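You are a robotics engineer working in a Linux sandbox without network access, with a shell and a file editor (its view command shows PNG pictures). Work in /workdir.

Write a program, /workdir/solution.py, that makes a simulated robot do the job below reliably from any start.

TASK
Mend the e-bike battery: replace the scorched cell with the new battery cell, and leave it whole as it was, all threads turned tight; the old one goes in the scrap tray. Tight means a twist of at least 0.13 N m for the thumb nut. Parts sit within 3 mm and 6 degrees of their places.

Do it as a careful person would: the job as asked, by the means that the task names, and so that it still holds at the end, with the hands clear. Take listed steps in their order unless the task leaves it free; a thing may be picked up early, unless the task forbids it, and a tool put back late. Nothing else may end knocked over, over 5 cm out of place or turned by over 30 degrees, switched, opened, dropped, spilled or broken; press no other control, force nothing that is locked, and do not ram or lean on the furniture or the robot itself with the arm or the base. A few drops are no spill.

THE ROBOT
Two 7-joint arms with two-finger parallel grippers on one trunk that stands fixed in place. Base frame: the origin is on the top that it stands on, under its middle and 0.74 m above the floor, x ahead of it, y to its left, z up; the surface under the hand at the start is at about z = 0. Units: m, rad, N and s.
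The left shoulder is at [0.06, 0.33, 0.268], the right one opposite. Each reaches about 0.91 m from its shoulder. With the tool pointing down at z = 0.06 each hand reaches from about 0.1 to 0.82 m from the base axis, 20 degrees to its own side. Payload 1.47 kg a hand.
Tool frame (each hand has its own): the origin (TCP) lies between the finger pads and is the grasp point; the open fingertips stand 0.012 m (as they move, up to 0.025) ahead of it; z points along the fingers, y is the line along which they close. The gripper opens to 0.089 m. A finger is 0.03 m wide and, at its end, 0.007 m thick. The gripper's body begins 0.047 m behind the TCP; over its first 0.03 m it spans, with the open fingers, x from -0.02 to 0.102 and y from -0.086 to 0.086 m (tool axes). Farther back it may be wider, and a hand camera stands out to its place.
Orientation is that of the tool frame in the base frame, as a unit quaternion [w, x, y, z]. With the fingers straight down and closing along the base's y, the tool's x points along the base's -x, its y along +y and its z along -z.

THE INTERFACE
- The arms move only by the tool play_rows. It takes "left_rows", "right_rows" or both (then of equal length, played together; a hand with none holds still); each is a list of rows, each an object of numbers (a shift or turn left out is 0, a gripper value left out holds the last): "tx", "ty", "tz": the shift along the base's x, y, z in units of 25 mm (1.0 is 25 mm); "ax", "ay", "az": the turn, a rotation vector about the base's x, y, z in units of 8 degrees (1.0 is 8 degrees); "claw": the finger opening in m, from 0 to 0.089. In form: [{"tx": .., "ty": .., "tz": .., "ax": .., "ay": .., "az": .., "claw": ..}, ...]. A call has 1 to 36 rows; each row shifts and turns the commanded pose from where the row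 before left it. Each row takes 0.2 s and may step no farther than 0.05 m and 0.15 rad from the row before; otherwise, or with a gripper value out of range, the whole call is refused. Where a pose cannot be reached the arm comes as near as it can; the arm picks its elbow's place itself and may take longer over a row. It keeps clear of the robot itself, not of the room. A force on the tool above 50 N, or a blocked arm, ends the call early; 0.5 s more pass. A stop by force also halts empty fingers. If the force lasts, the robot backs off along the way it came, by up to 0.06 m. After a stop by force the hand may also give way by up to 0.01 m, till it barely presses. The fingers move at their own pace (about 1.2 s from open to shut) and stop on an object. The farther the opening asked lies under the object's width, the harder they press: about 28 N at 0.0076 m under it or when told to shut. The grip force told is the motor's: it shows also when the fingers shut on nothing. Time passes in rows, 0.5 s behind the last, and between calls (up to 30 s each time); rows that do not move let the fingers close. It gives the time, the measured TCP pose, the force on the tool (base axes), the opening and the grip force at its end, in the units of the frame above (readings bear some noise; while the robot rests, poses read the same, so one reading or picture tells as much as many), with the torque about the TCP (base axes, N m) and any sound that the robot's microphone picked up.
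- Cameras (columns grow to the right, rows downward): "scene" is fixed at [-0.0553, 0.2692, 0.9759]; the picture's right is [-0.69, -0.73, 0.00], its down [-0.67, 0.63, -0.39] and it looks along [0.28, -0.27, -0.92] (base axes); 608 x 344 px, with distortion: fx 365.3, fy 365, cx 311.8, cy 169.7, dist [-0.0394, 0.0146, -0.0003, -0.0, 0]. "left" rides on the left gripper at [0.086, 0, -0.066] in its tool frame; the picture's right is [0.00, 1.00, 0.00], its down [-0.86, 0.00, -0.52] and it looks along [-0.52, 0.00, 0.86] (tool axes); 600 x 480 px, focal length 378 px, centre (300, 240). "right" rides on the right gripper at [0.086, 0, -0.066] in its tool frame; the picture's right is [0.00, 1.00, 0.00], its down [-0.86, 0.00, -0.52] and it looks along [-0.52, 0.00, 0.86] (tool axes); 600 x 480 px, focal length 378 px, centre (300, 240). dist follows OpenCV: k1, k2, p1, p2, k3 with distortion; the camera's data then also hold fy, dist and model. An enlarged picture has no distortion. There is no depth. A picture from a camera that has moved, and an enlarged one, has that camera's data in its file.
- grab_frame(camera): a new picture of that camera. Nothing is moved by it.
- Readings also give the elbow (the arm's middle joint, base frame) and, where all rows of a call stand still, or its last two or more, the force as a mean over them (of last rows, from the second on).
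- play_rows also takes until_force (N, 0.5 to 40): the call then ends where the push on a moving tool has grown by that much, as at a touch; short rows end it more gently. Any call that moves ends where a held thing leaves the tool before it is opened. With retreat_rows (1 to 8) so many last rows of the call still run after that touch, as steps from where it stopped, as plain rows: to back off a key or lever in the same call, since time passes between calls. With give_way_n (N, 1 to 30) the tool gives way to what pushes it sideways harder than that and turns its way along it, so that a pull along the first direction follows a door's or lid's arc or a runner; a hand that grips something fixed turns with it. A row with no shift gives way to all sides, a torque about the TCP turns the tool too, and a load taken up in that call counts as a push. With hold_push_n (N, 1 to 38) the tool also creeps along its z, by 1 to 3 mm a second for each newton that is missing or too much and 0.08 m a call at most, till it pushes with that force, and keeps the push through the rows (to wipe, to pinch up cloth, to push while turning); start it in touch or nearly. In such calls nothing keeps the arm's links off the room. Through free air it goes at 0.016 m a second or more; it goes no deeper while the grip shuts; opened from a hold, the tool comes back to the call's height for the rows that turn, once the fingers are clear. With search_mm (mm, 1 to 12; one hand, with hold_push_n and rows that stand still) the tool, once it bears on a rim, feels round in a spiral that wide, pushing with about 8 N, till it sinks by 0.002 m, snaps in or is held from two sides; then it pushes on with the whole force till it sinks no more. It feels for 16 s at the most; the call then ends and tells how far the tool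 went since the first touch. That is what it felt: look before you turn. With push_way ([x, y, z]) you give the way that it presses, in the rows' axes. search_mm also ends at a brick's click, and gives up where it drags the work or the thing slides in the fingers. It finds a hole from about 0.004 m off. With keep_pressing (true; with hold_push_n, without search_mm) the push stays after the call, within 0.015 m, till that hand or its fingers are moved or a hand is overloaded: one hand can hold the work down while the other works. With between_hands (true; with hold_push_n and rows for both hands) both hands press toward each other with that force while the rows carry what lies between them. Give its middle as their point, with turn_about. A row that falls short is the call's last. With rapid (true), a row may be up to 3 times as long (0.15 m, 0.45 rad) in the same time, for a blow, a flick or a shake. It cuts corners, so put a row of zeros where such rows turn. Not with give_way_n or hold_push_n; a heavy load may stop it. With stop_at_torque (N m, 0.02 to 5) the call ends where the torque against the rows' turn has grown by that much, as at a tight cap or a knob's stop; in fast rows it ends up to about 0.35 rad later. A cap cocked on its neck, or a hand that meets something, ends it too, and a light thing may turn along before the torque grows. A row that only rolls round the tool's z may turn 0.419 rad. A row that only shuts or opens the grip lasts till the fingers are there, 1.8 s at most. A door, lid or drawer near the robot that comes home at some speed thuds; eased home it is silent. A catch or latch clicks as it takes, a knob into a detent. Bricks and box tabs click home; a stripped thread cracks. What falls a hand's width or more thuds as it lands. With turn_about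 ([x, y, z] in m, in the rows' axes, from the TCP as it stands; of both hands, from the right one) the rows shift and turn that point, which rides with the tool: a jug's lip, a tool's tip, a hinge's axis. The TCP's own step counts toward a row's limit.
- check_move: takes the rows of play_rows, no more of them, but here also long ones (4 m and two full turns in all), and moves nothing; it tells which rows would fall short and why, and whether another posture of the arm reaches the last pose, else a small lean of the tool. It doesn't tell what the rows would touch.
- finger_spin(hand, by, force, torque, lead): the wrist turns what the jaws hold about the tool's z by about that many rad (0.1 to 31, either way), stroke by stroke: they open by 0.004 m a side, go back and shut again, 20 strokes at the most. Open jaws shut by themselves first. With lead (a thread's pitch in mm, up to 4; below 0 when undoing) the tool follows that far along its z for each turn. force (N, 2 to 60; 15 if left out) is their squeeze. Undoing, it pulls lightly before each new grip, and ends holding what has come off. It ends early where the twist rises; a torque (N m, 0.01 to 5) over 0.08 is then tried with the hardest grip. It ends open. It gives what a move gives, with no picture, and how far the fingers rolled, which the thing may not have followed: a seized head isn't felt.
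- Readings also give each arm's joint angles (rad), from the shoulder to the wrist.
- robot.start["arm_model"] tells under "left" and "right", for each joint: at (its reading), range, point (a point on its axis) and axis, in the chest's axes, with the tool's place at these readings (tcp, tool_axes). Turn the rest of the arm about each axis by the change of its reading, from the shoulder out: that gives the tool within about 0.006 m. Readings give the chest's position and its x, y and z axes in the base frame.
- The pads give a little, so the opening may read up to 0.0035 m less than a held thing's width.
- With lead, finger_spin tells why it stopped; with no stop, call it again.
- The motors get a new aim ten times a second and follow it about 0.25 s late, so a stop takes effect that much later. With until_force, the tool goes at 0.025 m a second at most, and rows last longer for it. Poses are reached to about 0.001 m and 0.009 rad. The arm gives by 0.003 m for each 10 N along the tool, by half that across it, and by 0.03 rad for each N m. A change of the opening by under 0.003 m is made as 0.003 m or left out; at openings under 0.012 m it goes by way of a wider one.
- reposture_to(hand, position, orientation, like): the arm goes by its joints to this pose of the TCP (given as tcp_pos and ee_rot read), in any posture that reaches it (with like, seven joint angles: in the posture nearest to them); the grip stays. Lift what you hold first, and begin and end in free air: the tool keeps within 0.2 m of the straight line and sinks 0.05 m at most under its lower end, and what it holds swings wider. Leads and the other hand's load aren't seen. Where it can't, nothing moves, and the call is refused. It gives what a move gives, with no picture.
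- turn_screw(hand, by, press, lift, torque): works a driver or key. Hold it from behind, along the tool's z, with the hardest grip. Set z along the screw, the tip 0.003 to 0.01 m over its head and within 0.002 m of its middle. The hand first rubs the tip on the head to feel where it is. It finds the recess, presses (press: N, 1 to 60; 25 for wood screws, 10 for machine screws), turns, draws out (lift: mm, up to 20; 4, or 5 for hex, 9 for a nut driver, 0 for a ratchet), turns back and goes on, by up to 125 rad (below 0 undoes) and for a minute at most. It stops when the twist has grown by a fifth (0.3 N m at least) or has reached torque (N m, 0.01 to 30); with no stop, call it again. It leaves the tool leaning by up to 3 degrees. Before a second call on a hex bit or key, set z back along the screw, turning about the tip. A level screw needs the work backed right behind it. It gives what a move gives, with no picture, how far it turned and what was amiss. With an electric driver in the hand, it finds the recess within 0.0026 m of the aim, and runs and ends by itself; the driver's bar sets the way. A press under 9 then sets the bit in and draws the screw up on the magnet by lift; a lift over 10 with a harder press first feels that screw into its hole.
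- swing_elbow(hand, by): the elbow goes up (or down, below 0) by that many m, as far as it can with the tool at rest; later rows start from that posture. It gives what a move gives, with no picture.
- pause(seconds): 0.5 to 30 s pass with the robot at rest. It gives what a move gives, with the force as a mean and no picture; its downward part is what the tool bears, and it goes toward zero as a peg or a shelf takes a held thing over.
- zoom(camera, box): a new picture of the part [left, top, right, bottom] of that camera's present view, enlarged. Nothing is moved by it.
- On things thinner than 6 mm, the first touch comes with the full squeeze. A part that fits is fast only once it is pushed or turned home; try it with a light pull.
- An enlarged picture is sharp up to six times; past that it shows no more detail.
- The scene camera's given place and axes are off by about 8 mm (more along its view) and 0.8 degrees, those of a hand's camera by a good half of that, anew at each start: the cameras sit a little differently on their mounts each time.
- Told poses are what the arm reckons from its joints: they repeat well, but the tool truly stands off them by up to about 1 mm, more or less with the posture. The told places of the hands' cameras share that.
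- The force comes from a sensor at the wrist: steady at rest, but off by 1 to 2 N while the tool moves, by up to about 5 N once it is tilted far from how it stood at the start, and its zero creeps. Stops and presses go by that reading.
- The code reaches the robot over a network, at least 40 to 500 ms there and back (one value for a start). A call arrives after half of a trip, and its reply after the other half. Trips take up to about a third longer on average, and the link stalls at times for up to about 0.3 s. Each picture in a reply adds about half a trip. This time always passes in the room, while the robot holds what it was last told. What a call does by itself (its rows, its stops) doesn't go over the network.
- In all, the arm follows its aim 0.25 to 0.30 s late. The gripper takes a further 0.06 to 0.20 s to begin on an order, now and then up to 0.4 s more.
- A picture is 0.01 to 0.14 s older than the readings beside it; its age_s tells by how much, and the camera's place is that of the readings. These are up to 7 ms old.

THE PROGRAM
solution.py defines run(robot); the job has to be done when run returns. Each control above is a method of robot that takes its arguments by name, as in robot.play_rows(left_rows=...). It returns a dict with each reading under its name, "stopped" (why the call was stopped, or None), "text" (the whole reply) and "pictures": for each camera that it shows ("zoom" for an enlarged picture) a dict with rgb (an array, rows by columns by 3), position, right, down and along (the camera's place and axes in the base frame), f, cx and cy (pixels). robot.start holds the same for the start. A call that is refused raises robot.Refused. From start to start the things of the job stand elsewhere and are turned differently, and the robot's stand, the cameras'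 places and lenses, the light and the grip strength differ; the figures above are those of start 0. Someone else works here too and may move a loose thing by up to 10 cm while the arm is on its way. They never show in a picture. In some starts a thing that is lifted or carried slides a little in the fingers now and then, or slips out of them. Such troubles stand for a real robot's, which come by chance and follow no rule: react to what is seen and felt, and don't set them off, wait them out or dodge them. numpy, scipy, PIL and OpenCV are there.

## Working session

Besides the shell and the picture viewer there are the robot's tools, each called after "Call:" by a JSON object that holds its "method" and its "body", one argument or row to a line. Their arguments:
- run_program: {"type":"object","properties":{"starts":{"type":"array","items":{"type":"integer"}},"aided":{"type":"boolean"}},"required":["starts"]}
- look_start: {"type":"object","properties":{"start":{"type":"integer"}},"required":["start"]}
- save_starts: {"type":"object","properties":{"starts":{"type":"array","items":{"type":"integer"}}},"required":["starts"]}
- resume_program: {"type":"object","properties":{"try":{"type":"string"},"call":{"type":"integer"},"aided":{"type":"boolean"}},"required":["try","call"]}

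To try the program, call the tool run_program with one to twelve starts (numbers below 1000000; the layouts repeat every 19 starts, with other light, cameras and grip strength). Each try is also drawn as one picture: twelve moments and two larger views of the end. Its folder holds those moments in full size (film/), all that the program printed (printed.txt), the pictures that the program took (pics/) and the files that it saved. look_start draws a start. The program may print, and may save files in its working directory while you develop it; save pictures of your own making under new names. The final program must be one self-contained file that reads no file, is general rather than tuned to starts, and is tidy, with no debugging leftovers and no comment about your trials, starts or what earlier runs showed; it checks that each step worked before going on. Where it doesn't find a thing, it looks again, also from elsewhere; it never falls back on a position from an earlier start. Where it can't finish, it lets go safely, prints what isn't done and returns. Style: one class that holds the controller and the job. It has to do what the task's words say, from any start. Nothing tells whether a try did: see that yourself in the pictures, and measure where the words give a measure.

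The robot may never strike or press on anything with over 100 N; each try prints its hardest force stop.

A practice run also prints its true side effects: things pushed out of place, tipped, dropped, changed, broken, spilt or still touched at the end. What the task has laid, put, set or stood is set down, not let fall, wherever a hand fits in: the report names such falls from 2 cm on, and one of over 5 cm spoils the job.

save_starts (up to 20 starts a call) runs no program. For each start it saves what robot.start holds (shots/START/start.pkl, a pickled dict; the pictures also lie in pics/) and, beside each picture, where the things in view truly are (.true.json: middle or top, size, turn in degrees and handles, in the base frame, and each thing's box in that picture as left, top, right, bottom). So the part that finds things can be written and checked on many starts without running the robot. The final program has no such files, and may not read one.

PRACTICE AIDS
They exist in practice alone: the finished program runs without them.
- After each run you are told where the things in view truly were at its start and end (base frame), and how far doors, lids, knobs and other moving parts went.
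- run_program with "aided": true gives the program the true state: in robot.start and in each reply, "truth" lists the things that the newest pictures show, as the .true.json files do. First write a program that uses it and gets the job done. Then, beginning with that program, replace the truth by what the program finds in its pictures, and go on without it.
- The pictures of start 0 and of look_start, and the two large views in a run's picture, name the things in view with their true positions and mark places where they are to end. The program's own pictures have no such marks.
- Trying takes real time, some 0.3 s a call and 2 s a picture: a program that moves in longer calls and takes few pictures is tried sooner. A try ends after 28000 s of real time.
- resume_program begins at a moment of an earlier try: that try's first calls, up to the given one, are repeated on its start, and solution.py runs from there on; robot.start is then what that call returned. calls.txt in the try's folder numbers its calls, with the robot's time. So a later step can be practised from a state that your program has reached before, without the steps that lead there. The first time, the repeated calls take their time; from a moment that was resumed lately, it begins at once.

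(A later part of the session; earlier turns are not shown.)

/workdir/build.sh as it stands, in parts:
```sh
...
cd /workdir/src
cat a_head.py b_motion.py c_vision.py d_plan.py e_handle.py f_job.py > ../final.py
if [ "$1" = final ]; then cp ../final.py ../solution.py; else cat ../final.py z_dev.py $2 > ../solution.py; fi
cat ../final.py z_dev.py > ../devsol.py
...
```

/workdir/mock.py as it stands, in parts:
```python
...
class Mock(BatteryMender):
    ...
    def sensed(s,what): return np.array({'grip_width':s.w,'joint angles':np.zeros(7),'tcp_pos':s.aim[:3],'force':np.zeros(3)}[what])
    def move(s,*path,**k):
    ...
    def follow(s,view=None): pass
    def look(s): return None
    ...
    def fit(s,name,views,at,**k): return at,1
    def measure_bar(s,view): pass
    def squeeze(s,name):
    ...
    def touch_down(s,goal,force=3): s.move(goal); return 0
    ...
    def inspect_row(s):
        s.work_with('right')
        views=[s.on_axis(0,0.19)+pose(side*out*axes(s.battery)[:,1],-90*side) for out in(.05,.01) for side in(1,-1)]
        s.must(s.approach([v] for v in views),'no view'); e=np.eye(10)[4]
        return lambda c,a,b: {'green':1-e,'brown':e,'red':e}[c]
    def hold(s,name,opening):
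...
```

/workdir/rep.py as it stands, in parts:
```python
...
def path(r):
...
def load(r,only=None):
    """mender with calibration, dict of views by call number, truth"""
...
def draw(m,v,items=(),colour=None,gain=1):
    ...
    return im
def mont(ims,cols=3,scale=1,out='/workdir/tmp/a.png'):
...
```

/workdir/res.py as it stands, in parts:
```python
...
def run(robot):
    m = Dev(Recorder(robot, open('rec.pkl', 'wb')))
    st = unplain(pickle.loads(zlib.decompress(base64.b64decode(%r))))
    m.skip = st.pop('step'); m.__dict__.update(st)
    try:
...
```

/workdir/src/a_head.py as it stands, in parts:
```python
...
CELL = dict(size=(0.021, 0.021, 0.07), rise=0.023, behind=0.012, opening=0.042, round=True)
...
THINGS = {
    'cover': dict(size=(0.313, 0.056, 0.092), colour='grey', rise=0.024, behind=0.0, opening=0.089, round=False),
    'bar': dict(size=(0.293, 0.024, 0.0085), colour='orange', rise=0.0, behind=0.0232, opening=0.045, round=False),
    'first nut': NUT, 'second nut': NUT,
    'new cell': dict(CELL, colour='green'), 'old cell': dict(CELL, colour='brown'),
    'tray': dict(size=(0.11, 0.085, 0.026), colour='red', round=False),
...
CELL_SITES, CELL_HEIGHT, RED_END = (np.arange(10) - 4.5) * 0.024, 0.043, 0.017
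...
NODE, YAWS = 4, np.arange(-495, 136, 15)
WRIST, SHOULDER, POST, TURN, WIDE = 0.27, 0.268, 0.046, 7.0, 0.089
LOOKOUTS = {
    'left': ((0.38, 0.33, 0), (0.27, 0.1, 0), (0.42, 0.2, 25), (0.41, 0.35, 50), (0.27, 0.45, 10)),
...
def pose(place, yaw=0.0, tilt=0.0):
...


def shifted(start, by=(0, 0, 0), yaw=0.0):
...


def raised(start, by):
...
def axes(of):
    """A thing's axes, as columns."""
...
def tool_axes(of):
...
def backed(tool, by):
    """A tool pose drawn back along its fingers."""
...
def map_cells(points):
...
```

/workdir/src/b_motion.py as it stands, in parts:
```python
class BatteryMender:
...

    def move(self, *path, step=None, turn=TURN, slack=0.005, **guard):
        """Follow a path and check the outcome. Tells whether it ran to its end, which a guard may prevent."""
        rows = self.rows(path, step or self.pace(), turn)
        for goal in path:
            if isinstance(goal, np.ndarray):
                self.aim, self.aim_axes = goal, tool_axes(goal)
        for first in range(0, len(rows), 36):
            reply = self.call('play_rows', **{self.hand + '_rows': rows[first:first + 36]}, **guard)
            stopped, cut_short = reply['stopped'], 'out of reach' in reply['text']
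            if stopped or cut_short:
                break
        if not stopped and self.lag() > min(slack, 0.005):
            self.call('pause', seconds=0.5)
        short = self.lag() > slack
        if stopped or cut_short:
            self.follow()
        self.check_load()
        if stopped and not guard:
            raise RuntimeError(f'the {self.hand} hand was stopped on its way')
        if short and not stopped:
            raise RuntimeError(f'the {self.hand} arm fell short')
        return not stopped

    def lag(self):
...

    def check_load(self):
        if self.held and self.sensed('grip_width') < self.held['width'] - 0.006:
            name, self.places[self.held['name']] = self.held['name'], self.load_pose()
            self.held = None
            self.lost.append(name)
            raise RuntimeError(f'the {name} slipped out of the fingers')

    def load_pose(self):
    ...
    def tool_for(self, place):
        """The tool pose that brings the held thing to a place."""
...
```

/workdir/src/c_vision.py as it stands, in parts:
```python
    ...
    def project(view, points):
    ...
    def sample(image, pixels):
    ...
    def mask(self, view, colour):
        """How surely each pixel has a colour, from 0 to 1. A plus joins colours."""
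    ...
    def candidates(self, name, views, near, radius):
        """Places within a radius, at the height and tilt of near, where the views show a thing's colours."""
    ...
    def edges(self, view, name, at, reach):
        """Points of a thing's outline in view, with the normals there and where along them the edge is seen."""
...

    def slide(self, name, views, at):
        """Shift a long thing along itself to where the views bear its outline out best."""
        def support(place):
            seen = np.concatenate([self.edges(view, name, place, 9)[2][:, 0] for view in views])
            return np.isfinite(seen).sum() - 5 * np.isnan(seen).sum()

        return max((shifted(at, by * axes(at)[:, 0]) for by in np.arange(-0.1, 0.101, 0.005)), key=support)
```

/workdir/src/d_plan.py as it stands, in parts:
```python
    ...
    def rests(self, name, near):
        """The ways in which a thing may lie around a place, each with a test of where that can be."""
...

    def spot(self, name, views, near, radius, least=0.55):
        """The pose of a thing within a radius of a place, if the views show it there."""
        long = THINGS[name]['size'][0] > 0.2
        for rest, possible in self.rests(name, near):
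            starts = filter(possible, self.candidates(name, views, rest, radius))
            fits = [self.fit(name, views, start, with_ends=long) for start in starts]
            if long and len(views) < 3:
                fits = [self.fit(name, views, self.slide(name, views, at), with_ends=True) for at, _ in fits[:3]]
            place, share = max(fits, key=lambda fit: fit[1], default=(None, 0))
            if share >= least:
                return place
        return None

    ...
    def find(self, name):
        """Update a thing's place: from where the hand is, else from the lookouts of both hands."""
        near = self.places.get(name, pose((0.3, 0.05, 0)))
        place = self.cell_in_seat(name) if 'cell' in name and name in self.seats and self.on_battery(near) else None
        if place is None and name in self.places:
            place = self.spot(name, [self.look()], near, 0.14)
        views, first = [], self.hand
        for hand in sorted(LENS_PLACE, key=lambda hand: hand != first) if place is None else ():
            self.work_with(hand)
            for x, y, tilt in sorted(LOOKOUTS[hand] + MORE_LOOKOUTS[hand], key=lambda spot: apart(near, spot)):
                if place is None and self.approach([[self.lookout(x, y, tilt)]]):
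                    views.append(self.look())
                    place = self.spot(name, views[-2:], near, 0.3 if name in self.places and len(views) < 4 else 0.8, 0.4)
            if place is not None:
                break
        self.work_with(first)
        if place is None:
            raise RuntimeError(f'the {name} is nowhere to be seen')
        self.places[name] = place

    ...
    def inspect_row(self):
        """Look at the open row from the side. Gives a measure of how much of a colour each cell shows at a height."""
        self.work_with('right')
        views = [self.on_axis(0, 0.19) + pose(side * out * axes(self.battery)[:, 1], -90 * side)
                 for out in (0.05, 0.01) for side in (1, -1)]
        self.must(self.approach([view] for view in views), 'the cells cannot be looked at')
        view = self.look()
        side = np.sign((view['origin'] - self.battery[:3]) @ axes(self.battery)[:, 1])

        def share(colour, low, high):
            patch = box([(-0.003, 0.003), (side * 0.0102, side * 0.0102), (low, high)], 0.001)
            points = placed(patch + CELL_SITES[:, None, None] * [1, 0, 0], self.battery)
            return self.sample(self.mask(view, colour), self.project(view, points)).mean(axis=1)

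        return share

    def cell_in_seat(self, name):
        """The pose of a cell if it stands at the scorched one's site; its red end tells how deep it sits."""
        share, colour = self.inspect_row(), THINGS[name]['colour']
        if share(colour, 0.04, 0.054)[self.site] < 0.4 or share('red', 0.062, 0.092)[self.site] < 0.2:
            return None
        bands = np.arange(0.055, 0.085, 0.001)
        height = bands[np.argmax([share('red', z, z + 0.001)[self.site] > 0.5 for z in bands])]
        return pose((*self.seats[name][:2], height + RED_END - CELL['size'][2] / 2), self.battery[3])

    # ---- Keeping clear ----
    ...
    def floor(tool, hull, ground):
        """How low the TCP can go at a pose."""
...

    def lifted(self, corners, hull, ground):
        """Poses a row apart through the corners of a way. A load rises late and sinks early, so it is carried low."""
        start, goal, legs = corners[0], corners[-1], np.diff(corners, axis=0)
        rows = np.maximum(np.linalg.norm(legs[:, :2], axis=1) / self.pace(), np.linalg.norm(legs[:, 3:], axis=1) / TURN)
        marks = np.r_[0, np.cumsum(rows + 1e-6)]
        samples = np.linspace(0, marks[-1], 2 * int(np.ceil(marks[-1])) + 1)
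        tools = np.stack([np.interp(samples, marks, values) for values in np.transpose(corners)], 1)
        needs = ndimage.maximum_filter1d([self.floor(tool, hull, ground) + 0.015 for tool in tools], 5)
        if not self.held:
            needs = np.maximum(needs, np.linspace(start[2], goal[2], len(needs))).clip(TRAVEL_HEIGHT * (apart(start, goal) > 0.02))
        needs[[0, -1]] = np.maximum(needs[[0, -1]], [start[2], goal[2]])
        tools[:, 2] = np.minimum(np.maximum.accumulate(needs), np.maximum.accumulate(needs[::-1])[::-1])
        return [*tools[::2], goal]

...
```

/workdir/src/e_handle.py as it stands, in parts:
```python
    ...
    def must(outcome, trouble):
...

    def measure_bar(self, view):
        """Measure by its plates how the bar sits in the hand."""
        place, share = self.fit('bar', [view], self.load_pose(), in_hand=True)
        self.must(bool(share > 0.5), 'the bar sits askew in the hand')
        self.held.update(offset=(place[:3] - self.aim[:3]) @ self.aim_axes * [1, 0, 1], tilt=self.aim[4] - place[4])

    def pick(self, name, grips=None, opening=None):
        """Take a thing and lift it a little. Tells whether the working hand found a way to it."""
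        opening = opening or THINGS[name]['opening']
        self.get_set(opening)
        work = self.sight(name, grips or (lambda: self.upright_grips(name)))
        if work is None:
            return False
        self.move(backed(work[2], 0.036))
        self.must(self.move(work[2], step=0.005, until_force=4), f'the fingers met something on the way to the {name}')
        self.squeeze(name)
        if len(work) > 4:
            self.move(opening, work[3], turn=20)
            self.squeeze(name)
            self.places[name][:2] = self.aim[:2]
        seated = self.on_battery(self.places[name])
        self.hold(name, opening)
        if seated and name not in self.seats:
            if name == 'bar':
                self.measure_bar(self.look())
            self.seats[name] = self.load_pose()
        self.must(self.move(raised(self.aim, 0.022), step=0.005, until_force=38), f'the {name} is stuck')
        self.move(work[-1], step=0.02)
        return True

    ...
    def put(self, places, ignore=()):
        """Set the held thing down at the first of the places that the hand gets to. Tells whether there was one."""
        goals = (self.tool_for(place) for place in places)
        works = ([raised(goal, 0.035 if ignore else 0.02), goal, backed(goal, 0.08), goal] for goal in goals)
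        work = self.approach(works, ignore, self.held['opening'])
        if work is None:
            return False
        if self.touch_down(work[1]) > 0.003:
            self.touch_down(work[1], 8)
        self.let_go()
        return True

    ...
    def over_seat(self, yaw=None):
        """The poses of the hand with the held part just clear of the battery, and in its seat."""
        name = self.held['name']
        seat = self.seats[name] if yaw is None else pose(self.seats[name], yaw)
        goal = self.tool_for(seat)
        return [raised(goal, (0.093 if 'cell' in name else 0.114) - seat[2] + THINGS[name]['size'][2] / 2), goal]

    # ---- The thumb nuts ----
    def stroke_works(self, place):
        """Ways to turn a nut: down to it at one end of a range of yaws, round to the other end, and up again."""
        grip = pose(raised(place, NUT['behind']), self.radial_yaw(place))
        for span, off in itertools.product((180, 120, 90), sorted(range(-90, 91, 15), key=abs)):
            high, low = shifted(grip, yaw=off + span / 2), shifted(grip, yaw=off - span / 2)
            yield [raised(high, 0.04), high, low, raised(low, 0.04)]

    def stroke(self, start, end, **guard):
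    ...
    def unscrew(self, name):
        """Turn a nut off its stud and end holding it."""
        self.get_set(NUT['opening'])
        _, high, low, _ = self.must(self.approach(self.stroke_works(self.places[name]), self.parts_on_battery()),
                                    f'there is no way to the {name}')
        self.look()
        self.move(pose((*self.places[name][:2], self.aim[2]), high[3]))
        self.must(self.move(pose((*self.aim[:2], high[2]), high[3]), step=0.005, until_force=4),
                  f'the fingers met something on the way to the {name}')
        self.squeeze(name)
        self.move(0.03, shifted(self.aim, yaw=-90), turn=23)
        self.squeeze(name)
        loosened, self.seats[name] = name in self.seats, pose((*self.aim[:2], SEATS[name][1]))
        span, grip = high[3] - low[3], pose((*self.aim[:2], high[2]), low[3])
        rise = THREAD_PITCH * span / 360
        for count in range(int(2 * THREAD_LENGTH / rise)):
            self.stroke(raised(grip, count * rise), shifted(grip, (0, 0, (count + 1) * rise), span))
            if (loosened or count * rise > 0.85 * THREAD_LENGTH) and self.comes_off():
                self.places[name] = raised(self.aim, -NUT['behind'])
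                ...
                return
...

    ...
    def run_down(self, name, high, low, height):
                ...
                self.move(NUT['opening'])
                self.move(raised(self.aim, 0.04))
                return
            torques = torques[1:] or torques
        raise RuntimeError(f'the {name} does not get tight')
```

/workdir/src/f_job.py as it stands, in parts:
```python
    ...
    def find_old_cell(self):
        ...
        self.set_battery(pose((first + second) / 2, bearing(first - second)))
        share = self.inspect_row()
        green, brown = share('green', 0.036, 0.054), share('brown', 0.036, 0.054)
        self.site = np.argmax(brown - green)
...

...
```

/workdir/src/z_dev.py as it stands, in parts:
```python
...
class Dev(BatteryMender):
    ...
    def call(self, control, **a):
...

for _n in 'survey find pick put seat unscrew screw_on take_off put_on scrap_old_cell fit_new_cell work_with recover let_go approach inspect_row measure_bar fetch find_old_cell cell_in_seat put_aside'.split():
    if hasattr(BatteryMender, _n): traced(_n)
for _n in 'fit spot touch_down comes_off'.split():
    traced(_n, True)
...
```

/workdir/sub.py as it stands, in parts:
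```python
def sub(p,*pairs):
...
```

View /workdir/tmp/a.png

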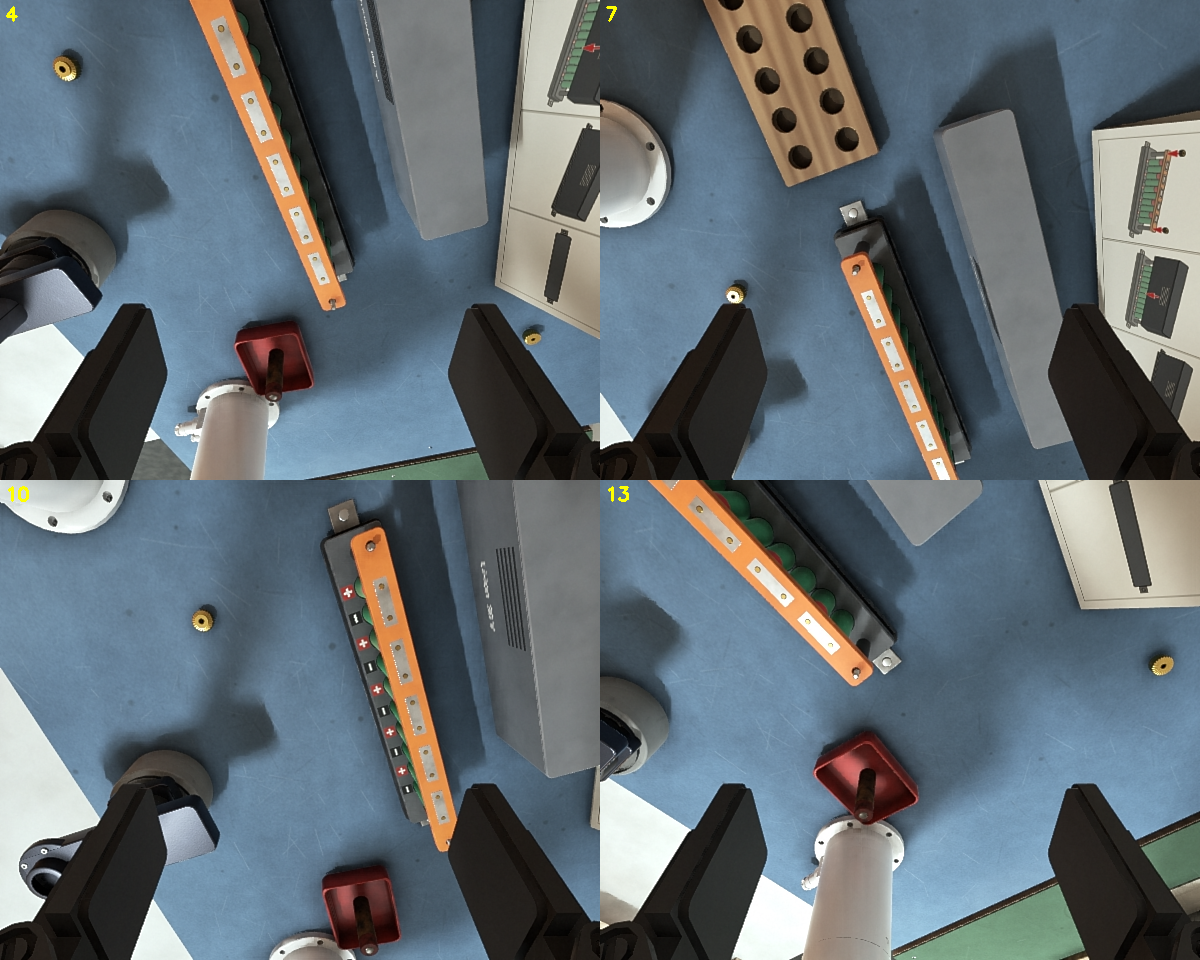

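```bash
cd /workdir && cp -r src src_025 && sed -i "s/m.skip = st.pop('step'); m.__dict__.update(st)/m.skip = st.pop('step'); m.__dict__.update(st); m.follow()/" res.py && cat > tmp/e2.py <<'E'
from sub import sub
sub('b_motion.py', '''    def move(self, *path, step=None, turn=TURN, slack=0.005, **guard):''', '''    def move(self, *path, step=None, turn=TURN, slack=0.012, **guard):''',
'''        if not stopped and self.lag() > min(slack, 0.005):
            self.call('pause', seconds=0.5)
        short = self.lag() > slack
        if stopped or cut_short:
            self.follow()
''', '''        if not stopped and self.lag() > 0.004:
            self.call('pause', seconds=0.5)
        short = self.lag() > slack
        if stopped or cut_short or self.lag() > 0.004 and np.linalg.norm(self.sensed('force')) < 7:
            self.follow()
''',
'''    def check_load(self):''', '''    def feel_for_hole(self):
        """Feel round till the held part sinks into its seat, then stop leaning on it."""
        self.move(*[None] * 3, slack=1, hold_push_n=8, search_mm=5, push_way=[0, 0, -1])
        self.follow()
        relaxed, self.aim = self.aim, shifted(self.aim, -GIVE * self.sensed('force') * (not self.reading['stopped']))
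        self.move(relaxed)

    def check_load(self):''')
sub('a_head.py', '''WRIST, SHOULDER, POST, TURN, WIDE = 0.27, 0.268, 0.046, 7.0, 0.089
''', '''WRIST, SHOULDER, POST, TURN, WIDE, GIVE = 0.27, 0.268, 0.046, 7.0, 0.089, 0.0005
''')
sub('c_vision.py', '''    def slide(self, name, views, at):
        """Shift a long thing along itself to where the views bear its outline out best."""
        def support(place):
            seen = np.concatenate([self.edges(view, name, place, 9)[2][:, 0] for view in views])
            return np.isfinite(seen).sum() - 5 * np.isnan(seen).sum()

        return max((shifted(at, by * axes(at)[:, 0]) for by in np.arange(-0.1, 0.101, 0.005)), key=support)
''', '''    def likeliest(self, name, views, places):
        """Of some poses of a thing, the one whose outline the views bear out best."""
        def support(place):
            seen = np.concatenate([self.edges(view, name, place, 9)[2][:, 0] for view in views])
            return np.isfinite(seen).sum() - 5 * np.isnan(seen).sum()

        return max(places, key=support)

    def sunk(self, view, at):
        """How far along its axis a cell lies under a pose, going by where its red end begins. None if unseen."""
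        spine, heights = axes(at)[:, 2], np.arange(-0.012, 0.05, 0.0005)
        side = np.cross(spine, np.cross(view['origin'] - at[:3], spine))
        line = at[:3] + side / np.linalg.norm(side) * CELL['size'][0] / 2 + heights[:, None] * spine
        red = self.sample(self.mask(view, 'red'), self.project(view, line)) > 0.5
        starts = [k for k in range(8, len(red) - 12) if red[k:k + 12].all() and not red[k - 8:k].any()]
        return CELL['size'][2] / 2 - RED_END - heights[starts[0]] if starts else None
''')
sub('d_plan.py', '''    def spot(self, name, views, near, radius, least=0.55):
        """The pose of a thing within a radius of a place, if the views show it there."""
        long = THINGS[name]['size'][0] > 0.2
        for rest, possible in self.rests(name, near):
            starts = filter(possible, self.candidates(name, views, rest, radius))
            fits = [self.fit(name, views, start, with_ends=long) for start in starts]
            if long and len(views) < 3:
                fits = [self.fit(name, views, self.slide(name, views, at), with_ends=True) for at, _ in fits[:3]]
''', '''    def in_sight(self, name, place, views):
        """Whether nothing that is known to stand on the table hides a place from all of the views."""
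        ground = self.ground((name,), 0)
        rays = (np.linspace(raised(place, THINGS[name]['size'][2] / 2)[:3], view['origin'], 80) for view in views)
        return any((ground[map_cells(ray[:, :2])] < np.maximum(ray[:, 2], 0.035)).all() for ray in rays)

    def spot(self, name, views, near, radius, least=0.55):
        """The pose of a thing within a radius of a place, if the views show it there."""
        long = THINGS[name]['size'][0] > 0.2
        for rest, possible in self.rests(name, near):
            starts = [start for start in self.candidates(name, views, rest, radius)
                      if possible(start) and (name not in self.places or self.in_sight(name, start, views))]
            fits = [self.fit(name, views, start, with_ends=long) for start in starts]
            for at, _ in fits[:3] if long and len(views) < 3 else ():
                along = [shifted(at, by * axes(at)[:, 0]) for by in np.arange(-0.1, 0.101, 0.005)]
                fits.append(self.fit(name, views, self.likeliest(name, views, along), with_ends=True))
''',
'''            place = self.spot(name, [self.look()], near, 0.14)''', '''            place = self.spot(name, [self.look()], near, 0.3 if name in self.lost else 0.14)''',
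'''        """Look at the open row from the side. Gives a measure of how much of a colour each cell shows at a height."""''',
'''        """Look at the open row from the side. Gives the view and how much of a colour each cell shows at a height."""''',
'''        return share

    def cell_in_seat(self, name):
        """The pose of a cell if it stands at the scorched one's site; its red end tells how deep it sits."""
        share, colour = self.inspect_row(), THINGS[name]['colour']
        if share(colour, 0.04, 0.054)[self.site] < 0.4 or share('red', 0.062, 0.092)[self.site] < 0.2:
            return None
        bands = np.arange(0.055, 0.085, 0.001)
        height = bands[np.argmax([share('red', z, z + 0.001)[self.site] > 0.5 for z in bands])]
        return pose((*self.seats[name][:2], height + RED_END - CELL['size'][2] / 2), self.battery[3])
''', '''        return view, share

    def cell_in_seat(self, name):
        """The pose of a cell if it stands at the scorched one's site; its red end tells how deep it sits."""
        seat = pose((*self.seats[name][:2], CELL_HEIGHT), self.battery[3])
        view, share = self.inspect_row()
        sunk = self.sunk(view, seat)
        if sunk is None or share(THINGS[name]['colour'], 0.04, 0.054)[self.site] < 0.4:
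            return None
        return raised(seat, -sunk)
''',
'''        needs = ndimage.maximum_filter1d([self.floor(tool, hull, ground) + 0.015 for tool in tools], 5)
''', '''        needs = ndimage.maximum_filter1d([self.floor(tool, hull, ground) + self.headroom() for tool in tools], 5)
''',
'''    def lifted(self, corners, hull, ground):''', '''    def headroom(self):
        """The gap to keep under the hand and its load; a tall load may slide down in the fingers."""
        return 0.032 if self.held and THINGS[self.held['name']]['size'][2] > 0.05 else 0.015

    def lifted(self, corners, hull, ground):''')
sub('e_handle.py', '''    def measure_bar(self, view):
        """Measure by its plates how the bar sits in the hand."""
        place, share = self.fit('bar', [view], self.load_pose(), in_hand=True)
        self.must(bool(share > 0.5), 'the bar sits askew in the hand')
        self.held.update(offset=(place[:3] - self.aim[:3]) @ self.aim_axes * [1, 0, 1], tilt=self.aim[4] - place[4])
''', '''    def measure_load(self):
        """Look how the held thing sits in the hand; it may have slid."""
        name, view, place = self.held['name'], self.look(), self.load_pose()
        if name == 'cover':
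            slides = [place + pose((0, 0, -sink), 0, tilt) for sink in np.arange(-0.004, 0.036, 0.002) for tilt in range(-12, 13, 2)]
            place = self.likeliest(name, [view], slides)
        if name in ('cover', 'bar'):
            place, share = self.fit(name, [view], place, in_hand=True)
            self.must(bool(share > 0.5), f'the {name} sits askew in the hand')
        elif name == 'new cell':
            place = raised(place, -(self.sunk(view, place) or 0))
        self.held.update(offset=(place[:3] - self.aim[:3]) @ self.aim_axes * [1, 0, 1], tilt=self.aim[4] - place[4])
''',
'''            if name == 'bar':
                self.measure_bar(self.look())
''', '''            self.measure_load()
''',
'''        works = ([raised(goal, 0.035 if ignore else 0.02), goal, backed(goal, 0.08), goal] for goal in goals)
''', '''        hover = self.headroom() + (0.025 if ignore else 0.005)
        works = ([raised(goal, hover), goal, backed(goal, 0.08), goal] for goal in goals)
''',
'''        view = self.look()
        if name == 'bar':
            self.measure_bar(view)
        goal = self.tool_for(pose(self.seats[name], work[0][3]))
        self.move(pose((*goal[:2], self.aim[2]), *goal[3:]))
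        if self.touch_down(goal) > slack:
            self.move(*[None] * 3, slack=1, hold_push_n=8, search_mm=5, push_way=[0, 0, -1])
            self.follow()
''', '''        self.measure_load()
        goal = self.tool_for(pose(self.seats[name], work[0][3]))
        self.move(pose((*goal[:2], self.aim[2]), *goal[3:]))
        if self.touch_down(goal) > slack and self.touch_down(goal, 6) > slack:
            self.feel_for_hole()
''',
'''        return [raised(goal, (0.093 if 'cell' in name else 0.114) - seat[2] + THINGS[name]['size'][2] / 2), goal]
''', '''        bottom = (0.078 if 'cell' in name else 0.099) + self.headroom()
        return [raised(goal, bottom - seat[2] + THINGS[name]['size'][2] / 2), goal]
''',
'''        for span, off in itertools.product((180, 120, 90), sorted(range(-90, 91, 15), key=abs)):
            high, low = shifted(grip, yaw=off + span / 2), shifted(grip, yaw=off - span / 2)
            yield [raised(high, 0.04), high, low, raised(low, 0.04)]
''', '''        for span, off in itertools.product((180, 120, 90, 60), sorted(range(-135, 136, 15), key=abs)):
            high, low = shifted(grip, yaw=off + span / 2), shifted(grip, yaw=off - span / 2)
            yield [raised(high, 0.03), high, low, raised(low, 0.03)]
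''',
'''        self.move(0.03, shifted(self.aim, yaw=-90), turn=23)''', '''        self.move(0.03, pose(self.aim, max(high[3] - 90, low[3])), turn=23)''',
'''                self.move(raised(self.aim, 0.04))
                return
''', '''                self.move(raised(self.aim, 0.03))
                return
''')
sub('f_job.py', '''        share = self.inspect_row()
''', '''        share = self.inspect_row()[1]
''')
sub('z_dev.py', 'measure_bar', 'measure_load', "'fit spot touch_down comes_off'", "'fit spot touch_down comes_off sunk'")
E
PYTHONPATH=. python tmp/e2.py; sed -i 's/def measure_bar(s,view): pass/def measure_load(s): pass/; s/        return lambda c,a,b: {/        return None,lambda c,a,b: {/' mock.py; ./build.sh
cat > tmp/q7.py <<'E'
# in-hand measurement on recorded views
import sys; sys.path.insert(0,'/workdir')
from rep import *
import re
for r in sorted(glob.glob('/workdir/runs/025_*')):
    L=open(r+'/log.txt').read().split('\n'); jobs=[]; name=None
    for i,l in enumerate(L):
        if '> pick' in l: name=l.split('> pick ')[1].split(' ~')[0].strip()
        if '> seat' in l and name in('cover','new cell'):
            for k in L[i:i+9]:
                if '< approach = [[' in k: jobs.append((name,int(k.split()[0])+1))
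        if '< inspect_row' in l and name=='new cell' and 'RAISED' not in l: jobs.append(('row',int(l.split()[0])))
        if '< cell_in_seat = ' in l: seat=np.array(l.split('[')[1].split(']')[0].split(),float)
    m,V=load(r,{n for _,n in jobs}); print(r[-12:],end=' ')
    for name,n in jobs:
        if n not in V: continue
        v=V[n]; m.hand=v['hand']; m.aim=None; m.follow(v); m.look=lambda:v
        if name=='row': print('row',m.sunk(v,pose((*seat[:2],.043),-90)),end=' | '); continue
        lean=round(m.aim[4]/15)*15
        off=np.array([0,0,.024]) if name=='cover' else (np.array([0,0,-.023])@tool_axes(m.aim)+[0,0,.012])
        m.held=dict(name=name,offset=off,twist=0,tilt=lean); t=time.time()
        try: m.measure_load()
        except RuntimeError as e: print(e)
        print(name,lean,((m.held['offset']-off)*1000).round(1),round(m.held['tilt']-lean,1),'%.1fs'%(time.time()-t),end=' | ')
    print()
E
python tmp/q7.py
```

```text
1242 final.py
s/025_start0 new cell 30 [-5.2  0.   9.1] 0.0 0.0s | row -0.003000000000000027 | cover 0 [0.7 0.  2.3] -0.1 0.7s | 
s/025_start1 new cell -15 [-1.2 -0.  -4.3] 0.0 0.0s | row -0.0015000000000000256 | the cover sits askew in the hand
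cover 0 [0. 0. 0.] 0 0.7s | cover 0 [-1.7  0.   2.6] -0.5 0.7s | 
/025_start11 
/025_start13 new cell 30 [ 2.5  0.  -4.3] 0.0 0.0s | row -0.0035000000000000274 | the cover sits askew in the hand
cover 0 [0. 0. 0.] 0 0.8s | 
/025_start14 new cell 0 [ 0. -0. -2.] 0.0 0.0s | row -0.005000000000000029 | 
/025_start15 new cell 0 [ 0.  -0.  -3.5] 0.0 0.0s | row -0.004500000000000028 | cover 0 [-1.9  0.   1.6] -0.5 0.9s | 
/025_start16 new cell 0 [ 0. -0. -2.] 0.0 0.0s | row -0.002000000000000026 | 
/025_start17 new cell 0 [ 0.  0. -3.] 0.0 0.0s | row -0.0035000000000000274 | 
/025_start18 new cell 0 [-0.   0.  -2.5] 0.0 0.0s | 
s/025_start2 new cell 0 [ 0.  0. -3.] 0.0 0.0s | row -0.0025000000000000265 | the cover sits askew in the hand
cover 0 [0. 0. 0.] 0 0.8s | 
s/025_start6 new cell 30 [ 1.5 -0.  -2.6] 0.0 0.0s | row -0.0015000000000000256 | the cover sits askew in the hand
cover 0 [0. 0. 0.] 0 0.8s | 
s/025_start7 new cell 0 [ 0.   0.  -2.5] 0.0 0.0s | row -0.0035000000000000274 | 
```

```bash
cd /workdir && cat > tmp/q8.py <<'E'
import sys; sys.path.insert(0,'/workdir')
from rep import *
ims=[]
def job(r,nm):
    L=open(path(r)+'/log.txt').read().split('\n'); name=None
    for i,l in enumerate(L):
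        if '> pick' in l: name=l.split('> pick ')[1].split(' ~')[0].strip()
        if '> seat' in l and name==nm:
            for k in L[i:i+9]:
                if '< approach = [[' in k: return int(k.split()[0])+1
for r,nm in (('025_start1','cover'),('025_start13','cover'),('025_start2','cover'),('025_start0','new cell')):
    r='/workdir/runs/'+r; n=job(r,nm); m,V=load(r,{n}); v=V[n]; m.hand=v['hand']; m.aim=None; m.follow(v)
    lean=round(m.aim[4]/15)*15
    off=np.array([0,0,.024]) if nm=='cover' else (np.array([0,0,-.023])@tool_axes(m.aim)+[0,0,.012])
    m.held=dict(name=nm,offset=off,twist=0,tilt=lean); p=m.load_pose()
    ims+=[draw(m,v,[(nm,p)]),draw(m,v,[(nm,p)],'grey' if nm=='cover' else 'red')]
    if nm=='cover': t=v['tone'][100:200,250:350].reshape(-1,3); print(np.median(t,0), m.table_tone)
mont(ims,4,.6)
E
python tmp/q8.py
```

```text
[ 0.1952 -0.1484  0.0163] {'left': array([-0.1502,  0.1398,  4.4689], dtype=float32), 'right': array([-0.1401,  0.1401,  4.6122], dtype=float32)}
[ 0.2164 -0.1571 -0.1797] {'left': array([-0.1503,  0.1498,  4.3628], dtype=float32), 'right': array([-0.2034,  0.1876,  4.533 ], dtype=float32)}
[ 0.2116 -0.1634 -0.1155] {'left': array([-0.193 ,  0.1361,  4.4066], dtype=float32), 'right': array([-0.2276,  0.1491,  4.5227], dtype=float32)}
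```

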